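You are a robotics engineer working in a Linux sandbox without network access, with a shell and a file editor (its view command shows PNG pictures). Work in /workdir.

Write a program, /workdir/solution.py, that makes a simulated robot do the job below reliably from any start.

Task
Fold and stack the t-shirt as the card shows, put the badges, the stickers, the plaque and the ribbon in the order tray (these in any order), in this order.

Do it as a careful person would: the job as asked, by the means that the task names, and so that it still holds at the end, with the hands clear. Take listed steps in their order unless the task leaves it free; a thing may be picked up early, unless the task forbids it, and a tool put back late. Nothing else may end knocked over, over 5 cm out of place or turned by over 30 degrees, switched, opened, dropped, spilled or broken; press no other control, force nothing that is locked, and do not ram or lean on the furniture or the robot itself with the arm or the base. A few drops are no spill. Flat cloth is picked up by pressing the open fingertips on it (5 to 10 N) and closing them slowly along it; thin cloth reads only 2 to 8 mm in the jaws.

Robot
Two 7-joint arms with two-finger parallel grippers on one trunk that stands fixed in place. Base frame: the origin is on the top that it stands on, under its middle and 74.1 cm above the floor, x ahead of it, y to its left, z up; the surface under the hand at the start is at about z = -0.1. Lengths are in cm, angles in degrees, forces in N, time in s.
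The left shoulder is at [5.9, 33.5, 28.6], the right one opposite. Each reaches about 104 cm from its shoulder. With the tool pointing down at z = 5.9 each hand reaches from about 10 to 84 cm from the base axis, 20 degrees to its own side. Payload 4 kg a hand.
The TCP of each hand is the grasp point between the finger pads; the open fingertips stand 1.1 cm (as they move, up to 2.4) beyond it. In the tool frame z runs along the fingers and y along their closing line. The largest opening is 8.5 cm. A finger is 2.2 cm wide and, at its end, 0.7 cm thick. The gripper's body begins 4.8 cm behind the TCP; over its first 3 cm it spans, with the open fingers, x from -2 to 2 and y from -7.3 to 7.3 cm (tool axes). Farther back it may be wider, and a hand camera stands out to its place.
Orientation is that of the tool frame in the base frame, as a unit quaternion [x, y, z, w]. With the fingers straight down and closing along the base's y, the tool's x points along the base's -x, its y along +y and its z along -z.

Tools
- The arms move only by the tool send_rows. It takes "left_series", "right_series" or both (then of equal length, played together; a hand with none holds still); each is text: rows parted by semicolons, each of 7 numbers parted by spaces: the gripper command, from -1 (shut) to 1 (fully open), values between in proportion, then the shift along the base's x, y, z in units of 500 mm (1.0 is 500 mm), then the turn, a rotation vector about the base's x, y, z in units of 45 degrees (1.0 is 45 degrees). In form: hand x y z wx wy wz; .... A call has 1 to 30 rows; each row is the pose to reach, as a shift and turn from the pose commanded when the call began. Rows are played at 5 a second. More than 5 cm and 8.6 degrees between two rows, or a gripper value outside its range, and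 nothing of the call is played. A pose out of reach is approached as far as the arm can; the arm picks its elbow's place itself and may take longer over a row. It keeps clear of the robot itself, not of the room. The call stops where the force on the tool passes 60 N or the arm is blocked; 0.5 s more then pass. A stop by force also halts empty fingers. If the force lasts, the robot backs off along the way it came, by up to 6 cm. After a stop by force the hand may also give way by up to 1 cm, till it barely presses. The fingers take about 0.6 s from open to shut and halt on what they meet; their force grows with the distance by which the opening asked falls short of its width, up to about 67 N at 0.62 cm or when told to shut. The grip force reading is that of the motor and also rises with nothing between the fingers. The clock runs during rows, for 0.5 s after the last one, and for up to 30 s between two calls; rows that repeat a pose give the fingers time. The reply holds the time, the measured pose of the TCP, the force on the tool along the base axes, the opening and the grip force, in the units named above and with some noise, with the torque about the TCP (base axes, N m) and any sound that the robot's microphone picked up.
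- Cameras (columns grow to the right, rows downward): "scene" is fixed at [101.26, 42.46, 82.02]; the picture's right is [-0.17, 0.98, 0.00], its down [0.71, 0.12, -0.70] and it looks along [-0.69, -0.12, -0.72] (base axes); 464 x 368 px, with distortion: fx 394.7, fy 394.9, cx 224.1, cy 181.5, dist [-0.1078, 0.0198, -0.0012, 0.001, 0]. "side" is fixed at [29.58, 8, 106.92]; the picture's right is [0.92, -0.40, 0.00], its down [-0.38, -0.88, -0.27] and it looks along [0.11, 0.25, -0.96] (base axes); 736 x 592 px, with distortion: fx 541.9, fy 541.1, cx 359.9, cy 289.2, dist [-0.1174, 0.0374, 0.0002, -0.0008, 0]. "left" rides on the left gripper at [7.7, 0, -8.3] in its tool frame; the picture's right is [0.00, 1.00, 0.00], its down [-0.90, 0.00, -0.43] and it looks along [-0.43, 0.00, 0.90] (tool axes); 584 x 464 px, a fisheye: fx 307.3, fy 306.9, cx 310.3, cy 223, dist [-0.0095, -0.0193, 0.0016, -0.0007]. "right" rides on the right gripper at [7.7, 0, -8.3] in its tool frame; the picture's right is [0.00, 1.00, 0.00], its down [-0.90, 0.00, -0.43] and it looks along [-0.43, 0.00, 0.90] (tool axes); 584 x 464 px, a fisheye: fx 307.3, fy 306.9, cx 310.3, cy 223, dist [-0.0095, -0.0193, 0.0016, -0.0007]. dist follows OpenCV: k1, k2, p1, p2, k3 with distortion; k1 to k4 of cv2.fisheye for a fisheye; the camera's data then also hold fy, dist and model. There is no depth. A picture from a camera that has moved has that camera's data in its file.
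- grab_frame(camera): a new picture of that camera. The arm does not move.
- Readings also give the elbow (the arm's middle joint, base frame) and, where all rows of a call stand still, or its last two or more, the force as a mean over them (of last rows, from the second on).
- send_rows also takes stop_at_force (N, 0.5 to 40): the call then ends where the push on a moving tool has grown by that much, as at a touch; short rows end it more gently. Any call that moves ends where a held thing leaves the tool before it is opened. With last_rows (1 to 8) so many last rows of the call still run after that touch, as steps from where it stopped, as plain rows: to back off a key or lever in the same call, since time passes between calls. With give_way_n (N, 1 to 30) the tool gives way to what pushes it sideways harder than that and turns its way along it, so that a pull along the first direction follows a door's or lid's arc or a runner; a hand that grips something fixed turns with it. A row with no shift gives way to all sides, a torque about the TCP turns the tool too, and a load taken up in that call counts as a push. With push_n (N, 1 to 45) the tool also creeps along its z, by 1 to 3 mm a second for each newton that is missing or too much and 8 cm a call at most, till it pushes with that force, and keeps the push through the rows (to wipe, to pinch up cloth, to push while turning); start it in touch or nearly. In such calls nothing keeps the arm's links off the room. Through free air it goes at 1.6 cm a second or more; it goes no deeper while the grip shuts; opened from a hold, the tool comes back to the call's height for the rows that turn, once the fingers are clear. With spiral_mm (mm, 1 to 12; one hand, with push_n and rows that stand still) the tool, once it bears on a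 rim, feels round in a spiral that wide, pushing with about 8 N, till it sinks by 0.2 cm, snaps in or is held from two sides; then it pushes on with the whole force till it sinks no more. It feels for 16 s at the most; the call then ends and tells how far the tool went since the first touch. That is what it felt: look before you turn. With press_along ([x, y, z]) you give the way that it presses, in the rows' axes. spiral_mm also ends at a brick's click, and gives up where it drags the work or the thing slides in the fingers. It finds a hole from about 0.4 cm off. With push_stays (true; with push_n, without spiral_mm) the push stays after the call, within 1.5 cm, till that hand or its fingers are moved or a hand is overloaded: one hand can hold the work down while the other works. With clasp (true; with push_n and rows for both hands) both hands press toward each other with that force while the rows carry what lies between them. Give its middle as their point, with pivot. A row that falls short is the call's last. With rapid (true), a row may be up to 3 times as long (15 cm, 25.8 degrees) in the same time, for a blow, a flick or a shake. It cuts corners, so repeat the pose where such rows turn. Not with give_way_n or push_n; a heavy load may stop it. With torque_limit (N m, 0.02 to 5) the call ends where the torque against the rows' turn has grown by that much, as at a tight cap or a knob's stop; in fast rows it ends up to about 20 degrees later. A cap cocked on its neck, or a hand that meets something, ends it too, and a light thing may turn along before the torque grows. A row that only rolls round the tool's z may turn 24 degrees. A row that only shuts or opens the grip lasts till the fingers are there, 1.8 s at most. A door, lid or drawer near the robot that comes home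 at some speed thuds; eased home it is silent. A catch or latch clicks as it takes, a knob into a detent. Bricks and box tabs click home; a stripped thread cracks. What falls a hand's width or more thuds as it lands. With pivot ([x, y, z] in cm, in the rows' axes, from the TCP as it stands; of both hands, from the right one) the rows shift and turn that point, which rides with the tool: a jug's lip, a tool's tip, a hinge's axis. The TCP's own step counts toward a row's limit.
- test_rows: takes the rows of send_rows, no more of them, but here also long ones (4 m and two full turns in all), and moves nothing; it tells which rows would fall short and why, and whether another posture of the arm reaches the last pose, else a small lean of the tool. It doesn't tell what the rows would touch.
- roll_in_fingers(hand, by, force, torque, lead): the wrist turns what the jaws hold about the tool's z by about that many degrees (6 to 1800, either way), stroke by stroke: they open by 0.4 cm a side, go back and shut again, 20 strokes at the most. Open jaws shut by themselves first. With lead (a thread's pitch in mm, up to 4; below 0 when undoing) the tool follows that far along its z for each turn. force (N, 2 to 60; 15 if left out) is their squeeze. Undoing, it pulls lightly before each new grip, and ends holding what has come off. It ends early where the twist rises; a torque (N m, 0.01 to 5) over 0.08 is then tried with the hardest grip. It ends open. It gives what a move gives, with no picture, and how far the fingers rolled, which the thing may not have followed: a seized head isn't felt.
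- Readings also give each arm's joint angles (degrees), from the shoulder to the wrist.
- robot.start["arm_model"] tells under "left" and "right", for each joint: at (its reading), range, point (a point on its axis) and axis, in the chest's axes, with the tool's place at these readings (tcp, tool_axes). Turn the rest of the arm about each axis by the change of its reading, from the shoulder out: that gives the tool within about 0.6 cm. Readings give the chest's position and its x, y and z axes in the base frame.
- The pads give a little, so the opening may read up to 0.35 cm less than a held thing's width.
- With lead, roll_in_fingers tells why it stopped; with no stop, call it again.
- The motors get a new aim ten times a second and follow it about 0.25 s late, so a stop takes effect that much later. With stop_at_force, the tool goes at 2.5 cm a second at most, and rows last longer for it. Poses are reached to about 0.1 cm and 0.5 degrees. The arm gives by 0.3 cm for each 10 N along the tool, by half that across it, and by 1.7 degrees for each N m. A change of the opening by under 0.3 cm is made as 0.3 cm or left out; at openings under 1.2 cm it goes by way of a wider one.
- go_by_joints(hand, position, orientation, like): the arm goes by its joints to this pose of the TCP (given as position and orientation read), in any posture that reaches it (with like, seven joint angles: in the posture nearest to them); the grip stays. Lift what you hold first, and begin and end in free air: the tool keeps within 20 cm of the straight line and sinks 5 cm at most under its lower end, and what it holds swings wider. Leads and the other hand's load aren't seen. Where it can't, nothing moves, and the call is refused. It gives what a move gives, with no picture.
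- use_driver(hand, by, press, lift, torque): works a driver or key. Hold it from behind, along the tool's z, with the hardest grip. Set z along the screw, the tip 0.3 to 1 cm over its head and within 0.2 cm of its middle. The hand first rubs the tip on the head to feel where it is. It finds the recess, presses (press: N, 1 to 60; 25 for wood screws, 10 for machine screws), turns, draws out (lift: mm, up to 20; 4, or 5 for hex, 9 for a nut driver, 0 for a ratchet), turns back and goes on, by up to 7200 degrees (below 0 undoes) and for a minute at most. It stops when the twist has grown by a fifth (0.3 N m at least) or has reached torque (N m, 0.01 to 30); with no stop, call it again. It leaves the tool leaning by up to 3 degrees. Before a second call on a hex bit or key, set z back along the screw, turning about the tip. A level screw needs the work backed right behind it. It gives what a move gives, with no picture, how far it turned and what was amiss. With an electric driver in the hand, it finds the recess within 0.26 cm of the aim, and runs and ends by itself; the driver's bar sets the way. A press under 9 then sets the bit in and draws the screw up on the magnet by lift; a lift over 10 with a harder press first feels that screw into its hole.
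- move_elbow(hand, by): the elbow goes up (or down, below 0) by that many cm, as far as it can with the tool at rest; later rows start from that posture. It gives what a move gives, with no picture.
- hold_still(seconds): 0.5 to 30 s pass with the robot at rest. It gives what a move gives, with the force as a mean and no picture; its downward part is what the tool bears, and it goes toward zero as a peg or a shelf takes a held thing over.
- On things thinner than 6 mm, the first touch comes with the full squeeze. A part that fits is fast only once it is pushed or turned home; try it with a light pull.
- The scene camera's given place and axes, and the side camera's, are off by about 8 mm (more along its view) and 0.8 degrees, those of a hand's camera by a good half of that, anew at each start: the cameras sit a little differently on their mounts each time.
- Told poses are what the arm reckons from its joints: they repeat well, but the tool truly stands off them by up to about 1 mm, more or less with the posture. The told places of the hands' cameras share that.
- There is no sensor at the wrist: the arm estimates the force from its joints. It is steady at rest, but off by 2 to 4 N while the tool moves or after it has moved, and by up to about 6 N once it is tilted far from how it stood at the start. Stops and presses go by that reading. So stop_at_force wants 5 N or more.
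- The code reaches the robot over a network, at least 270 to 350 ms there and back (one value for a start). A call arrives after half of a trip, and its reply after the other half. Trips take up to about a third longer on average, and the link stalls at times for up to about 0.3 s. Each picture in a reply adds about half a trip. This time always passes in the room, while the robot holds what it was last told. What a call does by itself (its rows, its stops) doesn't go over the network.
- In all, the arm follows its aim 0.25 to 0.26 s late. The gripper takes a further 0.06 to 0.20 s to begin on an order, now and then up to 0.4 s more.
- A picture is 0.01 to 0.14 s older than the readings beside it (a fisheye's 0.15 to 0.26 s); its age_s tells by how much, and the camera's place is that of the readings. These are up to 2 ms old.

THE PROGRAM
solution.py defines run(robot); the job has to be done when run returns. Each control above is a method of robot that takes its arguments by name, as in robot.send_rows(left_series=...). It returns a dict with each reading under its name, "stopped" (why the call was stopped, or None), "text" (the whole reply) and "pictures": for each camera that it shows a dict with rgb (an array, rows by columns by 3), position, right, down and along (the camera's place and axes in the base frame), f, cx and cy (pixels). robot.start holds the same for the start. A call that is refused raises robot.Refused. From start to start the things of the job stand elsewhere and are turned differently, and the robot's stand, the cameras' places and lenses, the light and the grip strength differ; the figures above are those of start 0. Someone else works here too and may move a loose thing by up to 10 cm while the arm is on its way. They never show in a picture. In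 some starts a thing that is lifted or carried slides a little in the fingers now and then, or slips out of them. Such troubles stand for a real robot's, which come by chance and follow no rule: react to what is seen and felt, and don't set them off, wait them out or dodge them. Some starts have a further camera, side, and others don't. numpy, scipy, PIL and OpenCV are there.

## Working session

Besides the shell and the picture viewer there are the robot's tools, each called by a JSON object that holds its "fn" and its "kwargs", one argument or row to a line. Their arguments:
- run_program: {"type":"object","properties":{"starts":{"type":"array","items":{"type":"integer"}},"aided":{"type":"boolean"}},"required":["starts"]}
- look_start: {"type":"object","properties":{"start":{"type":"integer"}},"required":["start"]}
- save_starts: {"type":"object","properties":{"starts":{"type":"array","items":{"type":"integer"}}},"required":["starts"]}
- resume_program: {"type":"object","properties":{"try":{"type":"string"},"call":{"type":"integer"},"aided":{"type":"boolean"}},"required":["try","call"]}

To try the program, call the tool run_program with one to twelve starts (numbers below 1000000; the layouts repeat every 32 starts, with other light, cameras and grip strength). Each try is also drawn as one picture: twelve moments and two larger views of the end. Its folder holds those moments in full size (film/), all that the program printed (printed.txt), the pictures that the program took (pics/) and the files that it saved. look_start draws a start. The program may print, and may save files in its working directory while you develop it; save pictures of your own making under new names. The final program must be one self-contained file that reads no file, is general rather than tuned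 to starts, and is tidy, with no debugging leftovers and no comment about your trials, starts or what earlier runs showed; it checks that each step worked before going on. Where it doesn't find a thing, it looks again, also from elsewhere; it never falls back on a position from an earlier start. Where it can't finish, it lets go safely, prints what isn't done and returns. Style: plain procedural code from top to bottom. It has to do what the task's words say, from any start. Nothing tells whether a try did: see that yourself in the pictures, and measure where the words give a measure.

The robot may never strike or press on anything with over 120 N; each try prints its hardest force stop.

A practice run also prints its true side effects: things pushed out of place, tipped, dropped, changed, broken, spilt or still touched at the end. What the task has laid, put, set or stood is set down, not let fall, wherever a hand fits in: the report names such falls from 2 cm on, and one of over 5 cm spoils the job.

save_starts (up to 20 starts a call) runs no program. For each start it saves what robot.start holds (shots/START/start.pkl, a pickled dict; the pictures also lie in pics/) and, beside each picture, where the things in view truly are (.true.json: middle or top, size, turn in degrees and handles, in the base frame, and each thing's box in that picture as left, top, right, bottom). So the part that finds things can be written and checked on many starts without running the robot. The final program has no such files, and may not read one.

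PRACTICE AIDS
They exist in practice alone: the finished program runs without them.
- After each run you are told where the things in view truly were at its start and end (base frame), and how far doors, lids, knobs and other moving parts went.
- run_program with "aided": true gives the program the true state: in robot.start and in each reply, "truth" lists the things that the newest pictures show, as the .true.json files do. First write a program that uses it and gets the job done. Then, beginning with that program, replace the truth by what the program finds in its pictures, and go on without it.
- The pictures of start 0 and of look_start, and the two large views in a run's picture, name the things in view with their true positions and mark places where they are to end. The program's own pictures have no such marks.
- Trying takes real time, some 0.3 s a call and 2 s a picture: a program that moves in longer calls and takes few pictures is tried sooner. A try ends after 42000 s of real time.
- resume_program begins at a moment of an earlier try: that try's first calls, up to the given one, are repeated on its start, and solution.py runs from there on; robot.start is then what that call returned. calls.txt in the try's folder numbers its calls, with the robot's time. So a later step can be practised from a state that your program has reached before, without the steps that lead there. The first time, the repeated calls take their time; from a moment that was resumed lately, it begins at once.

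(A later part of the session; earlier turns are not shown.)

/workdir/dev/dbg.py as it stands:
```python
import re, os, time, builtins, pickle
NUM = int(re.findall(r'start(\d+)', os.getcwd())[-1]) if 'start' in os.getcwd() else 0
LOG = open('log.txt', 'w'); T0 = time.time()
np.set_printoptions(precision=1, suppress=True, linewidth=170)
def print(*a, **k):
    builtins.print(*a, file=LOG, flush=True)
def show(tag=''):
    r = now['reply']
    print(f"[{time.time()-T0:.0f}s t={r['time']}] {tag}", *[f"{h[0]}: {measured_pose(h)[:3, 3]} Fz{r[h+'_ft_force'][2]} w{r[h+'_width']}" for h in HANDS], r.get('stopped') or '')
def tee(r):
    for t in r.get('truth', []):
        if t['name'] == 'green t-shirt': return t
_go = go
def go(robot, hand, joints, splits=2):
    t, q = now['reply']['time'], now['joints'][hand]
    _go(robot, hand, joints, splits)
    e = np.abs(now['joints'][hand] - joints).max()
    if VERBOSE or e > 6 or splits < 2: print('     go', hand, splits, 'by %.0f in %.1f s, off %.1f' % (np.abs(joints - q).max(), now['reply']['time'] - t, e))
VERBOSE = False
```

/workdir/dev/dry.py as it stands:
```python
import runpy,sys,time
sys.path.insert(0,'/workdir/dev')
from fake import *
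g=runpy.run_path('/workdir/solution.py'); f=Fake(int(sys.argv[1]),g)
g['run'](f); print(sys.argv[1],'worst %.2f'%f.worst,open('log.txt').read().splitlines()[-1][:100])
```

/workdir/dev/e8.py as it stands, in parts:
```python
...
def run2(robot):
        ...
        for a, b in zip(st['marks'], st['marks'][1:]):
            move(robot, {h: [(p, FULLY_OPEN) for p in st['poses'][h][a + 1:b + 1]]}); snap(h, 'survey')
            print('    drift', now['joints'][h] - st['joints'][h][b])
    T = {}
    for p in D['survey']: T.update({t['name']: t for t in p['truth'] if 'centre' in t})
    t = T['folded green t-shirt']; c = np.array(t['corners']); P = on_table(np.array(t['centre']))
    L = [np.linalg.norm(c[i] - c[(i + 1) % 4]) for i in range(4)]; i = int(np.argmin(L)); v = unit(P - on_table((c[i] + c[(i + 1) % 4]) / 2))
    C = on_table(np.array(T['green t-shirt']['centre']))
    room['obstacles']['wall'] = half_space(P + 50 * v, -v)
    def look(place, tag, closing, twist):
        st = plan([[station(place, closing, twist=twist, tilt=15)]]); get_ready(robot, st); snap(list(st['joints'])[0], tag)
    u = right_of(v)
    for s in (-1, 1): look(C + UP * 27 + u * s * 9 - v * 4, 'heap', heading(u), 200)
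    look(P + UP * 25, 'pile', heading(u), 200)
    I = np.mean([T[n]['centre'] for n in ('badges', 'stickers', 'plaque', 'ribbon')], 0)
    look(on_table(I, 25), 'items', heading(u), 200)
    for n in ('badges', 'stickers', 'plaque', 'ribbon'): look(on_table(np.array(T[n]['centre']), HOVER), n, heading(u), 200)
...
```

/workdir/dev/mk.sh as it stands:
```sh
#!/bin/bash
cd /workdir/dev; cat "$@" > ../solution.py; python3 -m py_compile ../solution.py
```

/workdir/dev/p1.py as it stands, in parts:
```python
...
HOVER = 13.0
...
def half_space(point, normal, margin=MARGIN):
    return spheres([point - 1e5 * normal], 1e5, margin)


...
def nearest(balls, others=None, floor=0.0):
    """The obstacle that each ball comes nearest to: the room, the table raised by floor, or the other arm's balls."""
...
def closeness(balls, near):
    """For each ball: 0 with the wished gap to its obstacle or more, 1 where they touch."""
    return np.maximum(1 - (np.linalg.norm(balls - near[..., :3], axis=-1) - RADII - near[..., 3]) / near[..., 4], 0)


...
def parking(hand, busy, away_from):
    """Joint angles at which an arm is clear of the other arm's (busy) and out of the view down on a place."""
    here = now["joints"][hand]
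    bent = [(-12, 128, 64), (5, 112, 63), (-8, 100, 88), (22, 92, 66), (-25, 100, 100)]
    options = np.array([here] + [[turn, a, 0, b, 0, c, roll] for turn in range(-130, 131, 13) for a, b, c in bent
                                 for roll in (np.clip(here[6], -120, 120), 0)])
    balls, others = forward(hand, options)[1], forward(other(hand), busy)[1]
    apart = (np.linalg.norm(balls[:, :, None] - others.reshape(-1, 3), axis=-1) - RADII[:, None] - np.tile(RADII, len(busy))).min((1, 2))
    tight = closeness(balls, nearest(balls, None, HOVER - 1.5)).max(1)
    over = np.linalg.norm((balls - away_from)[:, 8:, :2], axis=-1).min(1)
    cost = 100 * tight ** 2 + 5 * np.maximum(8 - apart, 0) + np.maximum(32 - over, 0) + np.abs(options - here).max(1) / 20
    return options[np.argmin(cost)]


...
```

```bash
cd /workdir/dev; python3 - <<'E'
s=open('p1.py').read()
s=s.replace("tight = closeness(balls, nearest(balls, None, HOVER - 1.5)).max(1)","tight = closeness(balls, nearest(balls, None, HOVER - 1.5) * [1, 1, 1, 1, 2]).max(1)")
open('p1.py','w').write(s)
s=open('e8.py').read()
s=s.replace("half_space(P + 50 * v, -v)","half_space(C + 33 * v, -v)")
open('e8.py','w').write(s)
E
./mk.sh p1.py dbg.py e8.py; cd /tmp/d; for s in 0 1 4 9 11 13 18 25 26 28 31; do python3 /workdir/dev/dry.py $s; done
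```

```text
0 worst 0.00 [0s t=43.6] tray l: [40.3 52.1 22. ] Fz0.0 w8.5 r: [ 45.9 -13.4  21.5] Fz0.0 w8.5 
1 worst 0.00 [0s t=41.0] tray l: [24.7 -7.4 21.4] Fz0.0 w8.5 r: [ 62.2 -40.7  22. ] Fz0.0 w8.5 
4 worst 0.00 [0s t=40.7] tray l: [25.4  8.  22.9] Fz0.0 w8.5 r: [ 56.2 -24.9  22. ] Fz0.0 w8.5 
9 worst 0.00 [0s t=38.9] tray l: [  5.1 -11.5  21.5] Fz0.0 w8.5 r: [ 53.6 -26.   22. ] Fz0.0 w8.5 
11 worst 0.00 [0s t=43.4] tray l: [19.3  4.2 22.9] Fz0.0 w8.5 r: [ 44.8 -49.4  22. ] Fz0.0 w8.5 
13 worst 0.00 [0s t=39.9] tray l: [  5.1 -11.5  21.5] Fz0.0 w8.5 r: [ 59.5 -37.   22. ] Fz0.0 w8.5 
18 worst 0.00 [0s t=41.2] tray l: [33.3 -2.2 21.5] Fz0.0 w8.5 r: [ 38.4 -65.6  22. ] Fz0.0 w8.5 
25 worst 0.00 [0s t=39.6] tray l: [33.3 -2.1 21.5] Fz0.0 w8.5 r: [ 39.3 -57.3  22. ] Fz0.0 w8.5 
26 worst 0.00 [0s t=43.4] tray l: [40.5 53.8 22. ] Fz0.0 w8.5 r: [25.4 -7.9 22.9] Fz0.0 w8.5 
28 worst 0.00 [0s t=39.2] tray l: [  5.1 -11.5  21.5] Fz0.0 w8.5 r: [ 52.4 -34.8  22. ] Fz0.0 w8.5 
31 worst 0.00 [0s t=40.8] tray l: [  5.1 -11.5  21.5] Fz0.0 w8.5 r: [ 68.5 -38.5  22. ] Fz0.0 w8.5 
```

{"fn": "run_program", "kwargs": {
  "starts": [0,1,4,9,10,18,19,21,25,26,28,13],
  "aided": true
}}

```text
start 0: the program crashed; ended at 28 s after 16 calls; force stops 0; side effects: none; picture: runs/011_start0/film.png
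truly, at the start (base frame, cm): green t-shirt middle [19.3, 19.2, 3.1], its own corners (two of the hem, then the upper outer ends) [[25.7, 14.5, 0.1], [19.6, 18.5, 0.1], [21.8, 30.0, 0.0], [18.6, 9.8, 0.0]], the middle of its top edge [14.3, 26.3, 0.4], 21% lying open; badges middle [38.5, 32.8, 1.2], turned 133.0 degrees; order tray top [33.2, 52.4, 0.4], turned 56.0 degrees; stickers middle [63.5, 36.4, 1.7], turned 133.0 degrees; plaque middle [49.9, 39.4, 0.9], turned 130.0 degrees; ribbon middle [60.0, 41.8, 1.2], turned -51.0 degrees; folded green t-shirt middle [57.1, 21.8, 2.9]; order tray middle [33.2, 52.4, 1.5], turned 56.0 degrees; folded green t-shirt middle [56.2, 21.8, 0.9]
truly, at the end (base frame, cm): green t-shirt middle [19.3, 19.2, 3.1], its own corners (two of the hem, then the upper outer ends) [[25.7, 14.5, 0.1], [19.6, 18.5, 0.1], [21.8, 30.0, 0.0], [18.6, 9.8, 0.0]], the middle of its top edge [14.3, 26.3, 0.4], 21% lying open; badges middle [38.5, 32.8, 1.2], turned 133.0 degrees; order tray top [33.2, 52.4, 0.4], turned 56.0 degrees; stickers middle [63.5, 36.4, 1.7], turned 133.0 degrees; plaque middle [49.9, 39.4, 0.9], turned 130.0 degrees; ribbon middle [60.0, 41.8, 1.2], turned -51.0 degrees; order tray middle [33.2, 52.4, 1.5], turned 56.0 degrees
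Traceback (most recent call last):
  File "solution.py", line 421, in run
    try: run2(robot)
         ~~~~^^^^^^^
  File "solution.py", line 444, in run2
    t = T['folded green t-shirt']; c = np.array(t['corners']); P = on_table(np.array(t['centre']))
        ~^^^^^^^^^^^^^^^^^^^^^^^^
KeyError: 'folded green t-shirt'

start 1: the program crashed; ended at 61 s after 36 calls; force stops 0; side effects: none; picture: runs/011_start1/film.png
truly, at the start (base frame, cm): green t-shirt middle [29.1, -14.9, 3.2], its own corners (two of the hem, then the upper outer ends) [[26.0, -22.2, 0.1], [28.5, -15.4, 0.1], [40.1, -14.8, 0.1], [19.8, -16.5, 0.1]], the middle of its top edge [34.8, -8.4, 0.5], 21% lying open; badges middle [42.7, -36.7, 1.5], turned 37.0 degrees; order tray top [61.4, -33.7, 0.4], turned -43.0 degrees; stickers middle [48.5, -40.5, 1.7], turned -39.0 degrees; plaque middle [52.6, -46.8, 1.1], turned 67.0 degrees; ribbon middle [59.6, -53.2, 1.3], turned -172.0 degrees; folded green t-shirt middle [33.5, -53.8, 3.0]; folded green t-shirt middle [33.3, -53.0, 1.0]; order tray middle [61.4, -33.7, 1.5], turned -43.0 degrees
truly, at the end (base frame, cm): green t-shirt middle [29.1, -14.9, 3.2], its own corners (two of the hem, then the upper outer ends) [[26.0, -22.2, 0.1], [28.5, -15.4, 0.1], [40.1, -14.8, 0.1], [19.8, -16.5, 0.1]], the middle of its top edge [34.8, -8.4, 0.5], 21% lying open; badges middle [42.7, -36.7, 1.5], turned 37.0 degrees; order tray top [61.4, -33.7, 0.4], turned -43.0 degrees; stickers middle [48.5, -40.5, 1.7], turned -39.0 degrees; plaque middle [52.6, -46.8, 1.1], turned 67.0 degrees; ribbon middle [59.6, -53.2, 1.3], turned -172.0 degrees; order tray middle [61.4, -33.7, 1.5], turned -43.0 degrees; folded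 green t-shirt middle [33.5, -53.8, 3.0]; folded green t-shirt middle [33.3, -53.0, 1.0]
Traceback (most recent call last):
  File "solution.py", line 421, in run
    try: run2(robot)
         ~~~~^^^^^^^
  File "solution.py", line 456, in run2
    look(on_table(np.array(T['order tray']['centre']), 22) - v * 5 + u * 5, 'tray', heading(u), 200)
                           ~^^^^^^^^^^^^^^
KeyError: 'order tray'

start 4: the program crashed; ended at 55 s after 35 calls; force stops 0; side effects: none; picture: runs/011_start4/film.png
truly, at the start (base frame, cm): green t-shirt middle [25.9, -9.2, 3.0], its own corners (two of the hem, then the upper outer ends) [[19.2, -13.4, 0.0], [25.2, -9.2, 0.0], [35.0, -15.5, -0.1], [17.4, -5.1, -0.1]], the middle of its top edge [34.4, -7.2, 0.3], 20% lying open; badges middle [39.7, -28.0, 1.2], turned 68.0 degrees; order tray top [55.4, -17.9, 0.2], turned -34.0 degrees; stickers middle [47.0, -34.1, 1.5], turned -37.0 degrees; plaque middle [56.1, -37.3, 0.8], turned -30.0 degrees; ribbon middle [53.3, -51.1, 1.1], turned 151.0 degrees; folded green t-shirt middle [36.1, -48.9, 2.8]; folded green t-shirt middle [35.9, -48.0, 0.8]; order tray middle [55.4, -17.9, 1.3], turned -34.0 degrees
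truly, at the end (base frame, cm): green t-shirt middle [25.9, -9.2, 3.0], its own corners (two of the hem, then the upper outer ends) [[19.2, -13.4, 0.0], [25.2, -9.2, 0.0], [35.0, -15.5, -0.1], [17.4, -5.1, -0.1]], the middle of its top edge [34.4, -7.2, 0.3], 20% lying open; badges middle [39.7, -28.0, 1.2], turned 68.0 degrees; order tray top [55.4, -17.9, 0.2], turned -34.0 degrees; stickers middle [47.0, -34.1, 1.5], turned -37.0 degrees; plaque middle [56.1, -37.3, 0.8], turned -30.0 degrees; ribbon middle [53.3, -51.1, 1.1], turned 151.0 degrees; folded green t-shirt middle [36.1, -48.9, 2.8]; folded green t-shirt middle [35.9, -48.0, 0.8]; order tray middle [55.4, -17.9, 1.3], turned -34.0 degrees
Traceback (most recent call last):
  File "solution.py", line 421, in run
    try: run2(robot)
         ~~~~^^^^^^^
  File "solution.py", line 456, in run2
    look(on_table(np.array(T['order tray']['centre']), 22) - v * 5 + u * 5, 'tray', heading(u), 200)
                           ~^^^^^^^^^^^^^^
KeyError: 'order tray'

start 9: the program crashed; ended at 55 s after 34 calls; force stops 0; side effects: none; picture: runs/011_start9/film.png
truly, at the start (base frame, cm): green t-shirt middle [18.6, -3.4, 3.0], its own corners (two of the hem, then the upper outer ends) [[14.1, -9.9, 0.0], [17.9, -3.7, 0.0], [29.4, -5.6, -0.1], [9.2, -3.0, -0.1]], the middle of its top edge [25.6, 1.8, 0.3], 21% lying open; badges middle [39.7, -29.8, 1.2], turned 23.0 degrees; order tray top [53.8, -18.9, 0.2], turned -26.0 degrees; stickers middle [44.0, -36.6, 1.5], turned -54.0 degrees; plaque middle [50.6, -41.1, 0.9], turned 39.0 degrees; ribbon middle [55.3, -47.6, 1.1], turned -51.0 degrees; folded green t-shirt middle [28.2, -47.9, 2.8]; folded green t-shirt middle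 [28.1, -47.0, 0.8]; order tray middle [53.8, -18.9, 1.4], turned -26.0 degrees
truly, at the end (base frame, cm): green t-shirt middle [18.6, -3.4, 3.0], its own corners (two of the hem, then the upper outer ends) [[14.1, -9.9, 0.0], [17.9, -3.7, 0.0], [29.4, -5.6, -0.1], [9.2, -3.0, -0.1]], the middle of its top edge [25.6, 1.8, 0.3], 21% lying open; badges middle [39.7, -29.8, 1.2], turned 23.0 degrees; order tray top [53.8, -18.9, 0.2], turned -26.0 degrees; stickers middle [44.0, -36.6, 1.5], turned -54.0 degrees; plaque middle [50.6, -41.1, 0.9], turned 39.0 degrees; ribbon middle [55.3, -47.6, 1.1], turned -51.0 degrees; folded green t-shirt middle [28.2, -47.9, 2.8]; folded green t-shirt middle [28.1, -47.0, 0.8]; order tray middle [53.8, -18.9, 1.4], turned -26.0 degrees
Traceback (most recent call last):
  File "solution.py", line 421, in run
    try: run2(robot)
         ~~~~^^^^^^^
  File "solution.py", line 456, in run2
    look(on_table(np.array(T['order tray']['centre']), 22) - v * 5 + u * 5, 'tray', heading(u), 200)
                           ~^^^^^^^^^^^^^^
KeyError: 'order tray'

start 10: the program crashed; ended at 60 s after 34 calls; force stops 0; side effects: none; picture: runs/011_start10/film.png
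truly, at the start (base frame, cm): green t-shirt middle [33.6, -21.6, 3.1], its own corners (two of the hem, then the upper outer ends) [[26.0, -24.1, 0.1], [32.8, -21.4, 0.1], [40.8, -29.9, 0.1], [26.3, -15.6, 0.1]], the middle of its top edge [42.3, -21.7, 0.5], 21% lying open; badges middle [47.3, -40.9, 1.3], turned 47.0 degrees; order tray top [62.3, -36.1, 0.3], turned -44.0 degrees; stickers middle [47.5, -49.6, 1.4], turned 131.0 degrees; plaque middle [59.5, -55.6, 1.0], turned -49.0 degrees; ribbon middle [49.9, -70.9, 1.3], turned -81.0 degrees; folded green t-shirt middle [36.8, -63.1, 2.9]; folded green t-shirt middle [36.8, -62.2, 0.9]; order tray middle [62.3, -36.1, 1.3], turned -44.0 degrees
truly, at the end (base frame, cm): green t-shirt middle [33.6, -21.6, 3.1], its own corners (two of the hem, then the upper outer ends) [[26.0, -24.1, 0.1], [32.8, -21.4, 0.1], [40.8, -29.9, 0.1], [26.3, -15.6, 0.1]], the middle of its top edge [42.3, -21.7, 0.5], 21% lying open; badges middle [47.3, -40.9, 1.3], turned 47.0 degrees; order tray top [62.3, -36.1, 0.3], turned -44.0 degrees; stickers middle [47.5, -49.6, 1.4], turned 131.0 degrees; plaque middle [59.5, -55.6, 1.0], turned -49.0 degrees; ribbon middle [49.9, -70.9, 1.3], turned -81.0 degrees; folded green t-shirt middle [36.8, -63.1, 2.9]; folded green t-shirt middle [36.8, -62.2, 0.9]; order tray middle [62.3, -36.1, 1.3], turned -44.0 degrees
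Traceback (most recent call last):
  File "solution.py", line 421, in run
    try: run2(robot)
         ~~~~^^^^^^^
  File "solution.py", line 456, in run2
    look(on_table(np.array(T['order tray']['centre']), 22) - v * 5 + u * 5, 'tray', heading(u), 200)
                           ~^^^^^^^^^^^^^^
KeyError: 'order tray'

start 18: the program ran to its end; ended at 64 s after 35 calls; force stops 0; side effects: none; picture: runs/011_start18/film.png
truly, at the start (base frame, cm): green t-shirt middle [26.5, -27.5, 2.8], its own corners (two of the hem, then the upper outer ends) [[18.6, -28.1, -0.2], [25.8, -27.2, -0.2], [31.6, -37.3, -0.3], [20.9, -19.9, -0.3]], the middle of its top edge [34.9, -29.6, 0.2], 20% lying open; badges middle [28.6, -56.7, 1.0], turned -3.0 degrees; order tray top [43.7, -60.9, 0.0], turned -86.0 degrees; stickers middle [20.1, -53.4, 1.2], turned -105.0 degrees; plaque middle [27.0, -70.4, 0.7], turned -1.0 degrees; ribbon middle [28.1, -64.5, 0.9], turned -100.0 degrees; folded green t-shirt middle [2.7, -61.3, 2.6]; folded green t-shirt middle [3.3, -60.7, 0.6]; order tray middle [43.7, -60.9, 1.1], turned -86.0 degrees
truly, at the end (base frame, cm): green t-shirt middle [26.5, -27.5, 2.8], its own corners (two of the hem, then the upper outer ends) [[18.6, -28.1, -0.2], [25.8, -27.2, -0.2], [31.6, -37.3, -0.3], [20.9, -19.9, -0.3]], the middle of its top edge [34.9, -29.6, 0.2], 20% lying open; badges middle [28.6, -56.7, 1.0], turned -3.0 degrees; order tray top [43.7, -60.9, 0.0], turned -86.0 degrees; stickers middle [20.1, -53.4, 1.2], turned -105.0 degrees; plaque middle [27.0, -70.4, 0.7], turned -1.0 degrees; ribbon middle [28.1, -64.5, 0.9], turned -100.0 degrees; order tray middle [43.7, -60.9, 1.1], turned -86.0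 degrees; folded green t-shirt middle [2.7, -61.3, 2.6]; folded green t-shirt middle [3.3, -60.7, 0.6]

start 19: the program crashed; ended at 61 s after 34 calls; force stops 0; side effects: none; picture: runs/011_start19/film.png
truly, at the start (base frame, cm): green t-shirt middle [38.0, -21.8, 2.4], its own corners (two of the hem, then the upper outer ends) [[32.9, -27.9, -0.6], [37.2, -22.0, -0.6], [48.6, -24.9, -0.7], [28.6, -20.5, -0.7]], the middle of its top edge [45.4, -17.2, -0.3], 21% lying open; badges middle [49.9, -41.2, 0.6], turned 39.0 degrees; order tray top [70.9, -35.2, -0.4], turned -75.0 degrees; stickers middle [54.5, -49.3, 0.8], turned -33.0 degrees; plaque middle [62.6, -54.4, 0.3], turned 25.0 degrees; ribbon middle [57.3, -71.5, 0.4], turned -105.0 degrees; folded green t-shirt middle [44.2, -62.7, 2.2]; folded green t-shirt middle [44.1, -61.8, 0.2]
truly, at the end (base frame, cm): green t-shirt middle [38.0, -21.8, 2.4], its own corners (two of the hem, then the upper outer ends) [[32.9, -27.9, -0.6], [37.2, -22.0, -0.6], [48.6, -24.9, -0.7], [28.6, -20.5, -0.7]], the middle of its top edge [45.4, -17.2, -0.3], 21% lying open; badges middle [49.9, -41.2, 0.6], turned 39.0 degrees; order tray top [70.9, -35.2, -0.4], turned -75.0 degrees; stickers middle [54.5, -49.3, 0.8], turned -33.0 degrees; plaque middle [62.6, -54.4, 0.3], turned 25.0 degrees; ribbon middle [57.3, -71.5, 0.4], turned -105.0 degrees; folded green t-shirt middle [44.2, -62.7, 2.2]; folded green t-shirt middle [44.1, -61.8, 0.2]; order tray middle [70.9, -35.2, 0.7], turned -75.0 degrees
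Traceback (most recent call last):
  File "solution.py", line 421, in run
    try: run2(robot)
         ~~~~^^^^^^^
  File "solution.py", line 456, in run2
    look(on_table(np.array(T['order tray']['centre']), 22) - v * 5 + u * 5, 'tray', heading(u), 200)
                           ~^^^^^^^^^^^^^^
KeyError: 'order tray'

start 21: the program crashed; ended at 60 s after 34 calls; force stops 0; side effects: none; picture: runs/011_start21/film.png
truly, at the start (base frame, cm): green t-shirt middle [32.7, -23.8, 3.1], its own corners (two of the hem, then the upper outer ends) [[30.9, -31.5, 0.1], [32.2, -24.3, 0.1], [43.6, -21.8, 0.0], [23.8, -26.9, 0.0]], the middle of its top edge [37.3, -16.4, 0.4], 20% lying open; badges middle [63.0, -64.4, 1.3], turned -144.0 degrees; order tray top [65.0, -24.8, 0.3], turned -24.0 degrees; stickers middle [51.4, -38.7, 1.6], turned -9.0 degrees; plaque middle [63.8, -48.7, 0.9], turned 40.0 degrees; ribbon middle [74.6, -46.7, 1.3], turned -157.0 degrees; folded green t-shirt middle [48.3, -58.9, 2.9]; folded green t-shirt middle [48.2, -58.1, 0.9]
truly, at the end (base frame, cm): green t-shirt middle [32.7, -23.8, 3.1], its own corners (two of the hem, then the upper outer ends) [[30.9, -31.5, 0.1], [32.2, -24.3, 0.1], [43.6, -21.8, 0.0], [23.8, -26.9, 0.0]], the middle of its top edge [37.3, -16.4, 0.4], 20% lying open; badges middle [63.0, -64.4, 1.3], turned -144.0 degrees; order tray top [65.0, -24.8, 0.3], turned -24.0 degrees; stickers middle [51.4, -38.7, 1.6], turned -9.0 degrees; plaque middle [63.8, -48.7, 0.9], turned 40.0 degrees; ribbon middle [74.6, -46.7, 1.3], turned -157.0 degrees; order tray middle [65.0, -24.8, 1.4], turned -24.0 degrees; folded green t-shirt middle [48.3, -58.9, 2.9]; folded green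 t-shirt middle [48.2, -58.1, 0.9]
Traceback (most recent call last):
  File "solution.py", line 421, in run
    try: run2(robot)
         ~~~~^^^^^^^
  File "solution.py", line 456, in run2
    look(on_table(np.array(T['order tray']['centre']), 22) - v * 5 + u * 5, 'tray', heading(u), 200)
                           ~^^^^^^^^^^^^^^
KeyError: 'order tray'

start 25: the program ran to its end; ended at 59 s after 36 calls; force stops 0; side effects: none; picture: runs/011_start25/film.png
truly, at the start (base frame, cm): green t-shirt middle [30.9, -13.2, 2.7], its own corners (two of the hem, then the upper outer ends) [[23.2, -15.0, -0.4], [30.2, -13.0, -0.4], [37.4, -22.2, -0.4], [24.3, -6.6, -0.4]], the middle of its top edge [39.6, -14.1, 0.0], 21% lying open; badges middle [25.4, -42.5, 0.9], turned -7.0 degrees; order tray top [44.2, -52.2, -0.1], turned -115.0 degrees; stickers middle [25.2, -51.6, 1.2], turned -89.0 degrees; plaque middle [24.6, -58.0, 0.5], turned -2.0 degrees; ribbon middle [22.5, -67.1, 0.8], turned -120.0 degrees; folded green t-shirt middle [6.8, -52.7, 2.5]; folded green t-shirt middle [7.3, -52.1, 0.5]; order tray middle [44.2, -52.2, 1.1], turned -115.0 degrees
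truly, at the end (base frame, cm): green t-shirt middle [30.9, -13.2, 2.7], its own corners (two of the hem, then the upper outer ends) [[23.2, -15.0, -0.4], [30.2, -13.0, -0.4], [37.4, -22.2, -0.4], [24.3, -6.6, -0.4]], the middle of its top edge [39.6, -14.1, 0.0], 21% lying open; badges middle [25.4, -42.5, 0.9], turned -7.0 degrees; order tray top [44.2, -52.2, -0.1], turned -115.0 degrees; stickers middle [25.2, -51.6, 1.2], turned -89.0 degrees; plaque middle [24.6, -58.0, 0.5], turned -2.0 degrees; ribbon middle [22.5, -67.1, 0.8], turned -120.0 degrees; order tray middle [44.2, -52.2, 1.1], turned -115.0 degrees; folded green t-shirt middle [6.8, -52.7, 2.5]; folded green t-shirt middle [7.3, -52.1, 0.5]

start 26: the program crashed; ended at 28 s after 16 calls; force stops 0; side effects: none; picture: runs/011_start26/film.png
truly, at the start (base frame, cm): green t-shirt middle [24.1, 11.9, 2.5], its own corners (two of the hem, then the upper outer ends) [[28.8, 5.5, -0.6], [24.1, 11.2, -0.6], [29.6, 21.5, -0.6], [20.6, 3.1, -0.6]], the middle of its top edge [21.4, 20.2, -0.2], 20% lying open; badges middle [39.6, 33.4, 0.8], turned 136.0 degrees; order tray top [33.4, 53.3, -0.3], turned 25.0 degrees; stickers middle [42.5, 39.6, 0.9], turned 59.0 degrees; plaque middle [50.0, 45.6, 0.3], turned 140.0 degrees; ribbon middle [54.1, 52.8, 0.6], turned 60.0 degrees; order tray middle [33.4, 53.3, 0.7], turned 25.0 degrees; folded green t-shirt middle [59.1, 30.0, 2.3]; folded green t-shirt middle [58.3, 29.9, 0.3]
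truly, at the end (base frame, cm): green t-shirt middle [24.1, 11.9, 2.5], its own corners (two of the hem, then the upper outer ends) [[28.8, 5.5, -0.6], [24.1, 11.2, -0.6], [29.6, 21.5, -0.6], [20.6, 3.1, -0.6]], the middle of its top edge [21.4, 20.2, -0.2], 20% lying open; badges middle [39.6, 33.4, 0.8], turned 136.0 degrees; order tray top [33.4, 53.3, -0.3], turned 25.0 degrees; stickers middle [42.5, 39.6, 0.9], turned 59.0 degrees; plaque middle [50.0, 45.6, 0.3], turned 140.0 degrees; ribbon middle [54.1, 52.8, 0.6], turned 60.0 degrees; order tray middle [33.4, 53.3, 0.7], turned 25.0 degrees
Traceback (most recent call last):
  File "solution.py", line 421, in run
    try: run2(robot)
         ~~~~^^^^^^^
  File "solution.py", line 444, in run2
    t = T['folded green t-shirt']; c = np.array(t['corners']); P = on_table(np.array(t['centre']))
        ~^^^^^^^^^^^^^^^^^^^^^^^^
KeyError: 'folded green t-shirt'

start 28: the program crashed; ended at 59 s after 35 calls; force stops 0; side effects: none; picture: runs/011_start28/film.png
truly, at the start (base frame, cm): green t-shirt middle [15.8, -13.0, 2.3], its own corners (two of the hem, then the upper outer ends) [[9.0, -17.0, -0.7], [15.0, -13.0, -0.7], [24.7, -19.5, -0.8], [7.4, -8.6, -0.8]], the middle of its top edge [24.3, -11.2, -0.4], 21% lying open; badges middle [34.0, -32.7, 0.6], turned 49.0 degrees; order tray top [52.4, -27.7, -0.5], turned -25.0 degrees; stickers middle [39.3, -38.0, 0.7], turned -56.0 degrees; plaque middle [45.2, -45.8, 0.2], turned 42.0 degrees; ribbon middle [49.3, -50.1, 0.4], turned -44.0 degrees; folded green t-shirt middle [24.4, -50.1, 2.1]; folded green t-shirt middle [24.4, -49.3, 0.1]; order tray middle [52.4, -27.7, 0.5], turned -25.0 degrees
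truly, at the end (base frame, cm): green t-shirt middle [15.8, -13.0, 2.3], its own corners (two of the hem, then the upper outer ends) [[9.0, -17.0, -0.7], [15.0, -13.0, -0.7], [24.7, -19.5, -0.8], [7.4, -8.6, -0.8]], the middle of its top edge [24.3, -11.2, -0.4], 21% lying open; badges middle [34.0, -32.7, 0.6], turned 49.0 degrees; order tray top [52.4, -27.7, -0.5], turned -25.0 degrees; stickers middle [39.3, -38.0, 0.7], turned -56.0 degrees; plaque middle [45.2, -45.8, 0.2], turned 42.0 degrees; ribbon middle [49.3, -50.1, 0.4], turned -44.0 degrees; order tray middle [52.4, -27.7, 0.5], turned -25.0 degrees; folded green t-shirt middle [24.4, -50.1, 2.1]; folded green t-shirt middle [24.4, -49.3, 0.1]
Traceback (most recent call last):
  File "solution.py", line 421, in run
    try: run2(robot)
         ~~~~^^^^^^^
  File "solution.py", line 456, in run2
    look(on_table(np.array(T['order tray']['centre']), 22) - v * 5 + u * 5, 'tray', heading(u), 200)
                           ~^^^^^^^^^^^^^^
KeyError: 'order tray'

start 13: the program crashed; ended at 54 s after 34 calls; force stops 0; side effects: none; picture: runs/011_start13/film.png
truly, at the start (base frame, cm): green t-shirt middle [20.7, -1.1, 2.8], its own corners (two of the hem, then the upper outer ends) [[16.3, -7.7, -0.2], [20.0, -1.4, -0.2], [31.6, -3.1, -0.2], [11.3, -0.9, -0.2]], the middle of its top edge [27.6, 4.2, 0.2], 20% lying open; badges middle [38.2, -28.9, 1.1], turned 48.0 degrees; order tray top [59.6, -29.9, 0.1], turned -42.0 degrees; stickers middle [42.5, -36.8, 1.3], turned -50.0 degrees; plaque middle [49.9, -40.8, 0.7], turned 39.0 degrees; ribbon middle [54.2, -45.9, 1.1], turned 102.0 degrees; folded green t-shirt middle [29.9, -47.2, 2.7]; folded green t-shirt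 middle [29.8, -46.3, 0.7]; order tray middle [59.6, -29.9, 1.1], turned -42.0 degrees
truly, at the end (base frame, cm): green t-shirt middle [20.7, -1.1, 2.8], its own corners (two of the hem, then the upper outer ends) [[16.3, -7.7, -0.2], [20.0, -1.4, -0.2], [31.6, -3.1, -0.2], [11.3, -0.9, -0.2]], the middle of its top edge [27.6, 4.2, 0.2], 20% lying open; badges middle [38.2, -28.9, 1.1], turned 48.0 degrees; order tray top [59.6, -29.9, 0.1], turned -42.0 degrees; stickers middle [42.5, -36.8, 1.3], turned -50.0 degrees; plaque middle [49.9, -40.8, 0.7], turned 39.0 degrees; ribbon middle [54.2, -45.9, 1.1], turned 102.0 degrees; order tray middle [59.6, -29.9, 1.1], turned -42.0 degrees; folded green t-shirt middle [29.9, -47.2, 2.7]; folded green t-shirt middle [29.8, -46.3, 0.7]
Traceback (most recent call last):
  File "solution.py", line 421, in run
    try: run2(robot)
         ~~~~^^^^^^^
  File "solution.py", line 456, in run2
    look(on_table(np.array(T['order tray']['centre']), 22) - v * 5 + u * 5, 'tray', heading(u), 200)
                           ~^^^^^^^^^^^^^^
KeyError: 'order tray'
```

```bash
cd /workdir; ls; ls dev dev/old data runs | head -150
```

```text
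__pycache__
data
dev
pics
runs
shots
solution.py
start0
data:
009_start107
009_start11
009_start139
009_start171
009_start203
009_start235
009_start267
009_start299
009_start331
009_start363
009_start43
009_start75
ik_left.pkl
ik_right.pkl

dev:
a.png
b.png
c.png
cam.py
dbg.py
dry.py
e8.py
fake.py
mk.sh
montage.py
o.png
old
p1.py
t1.py
truth.py
v1.py
view.py

dev/old:
e1.py
e2.py
e3.py
e4.py
e5.py
e6.py
e7.py
kin.py
lib0.py
p1_motion.py

runs:
004_start1
005_start1
005_start14
005_start20
005_start30
005_start5
005_start7
006_start1
006_start129
006_start161
006_start33
006_start65
006_start97
007_start1
007_start129
007_start161
007_start193
007_start225
007_start257
007_start289
007_start321
007_start33
007_start353
007_start65
007_start97
008_start107
008_start11
008_start139
008_start171
008_start43
008_start75
009_start107
009_start11
009_start139
009_start171
009_start203
009_start235
009_start267
009_start299
009_start331
009_start363
009_start43
009_start75
010_start11
010_start43
011_start0
011_start1
011_start10
011_start13
011_start18
011_start19
011_start21
011_start25
011_start26
011_start28
011_start4
011_start9
```

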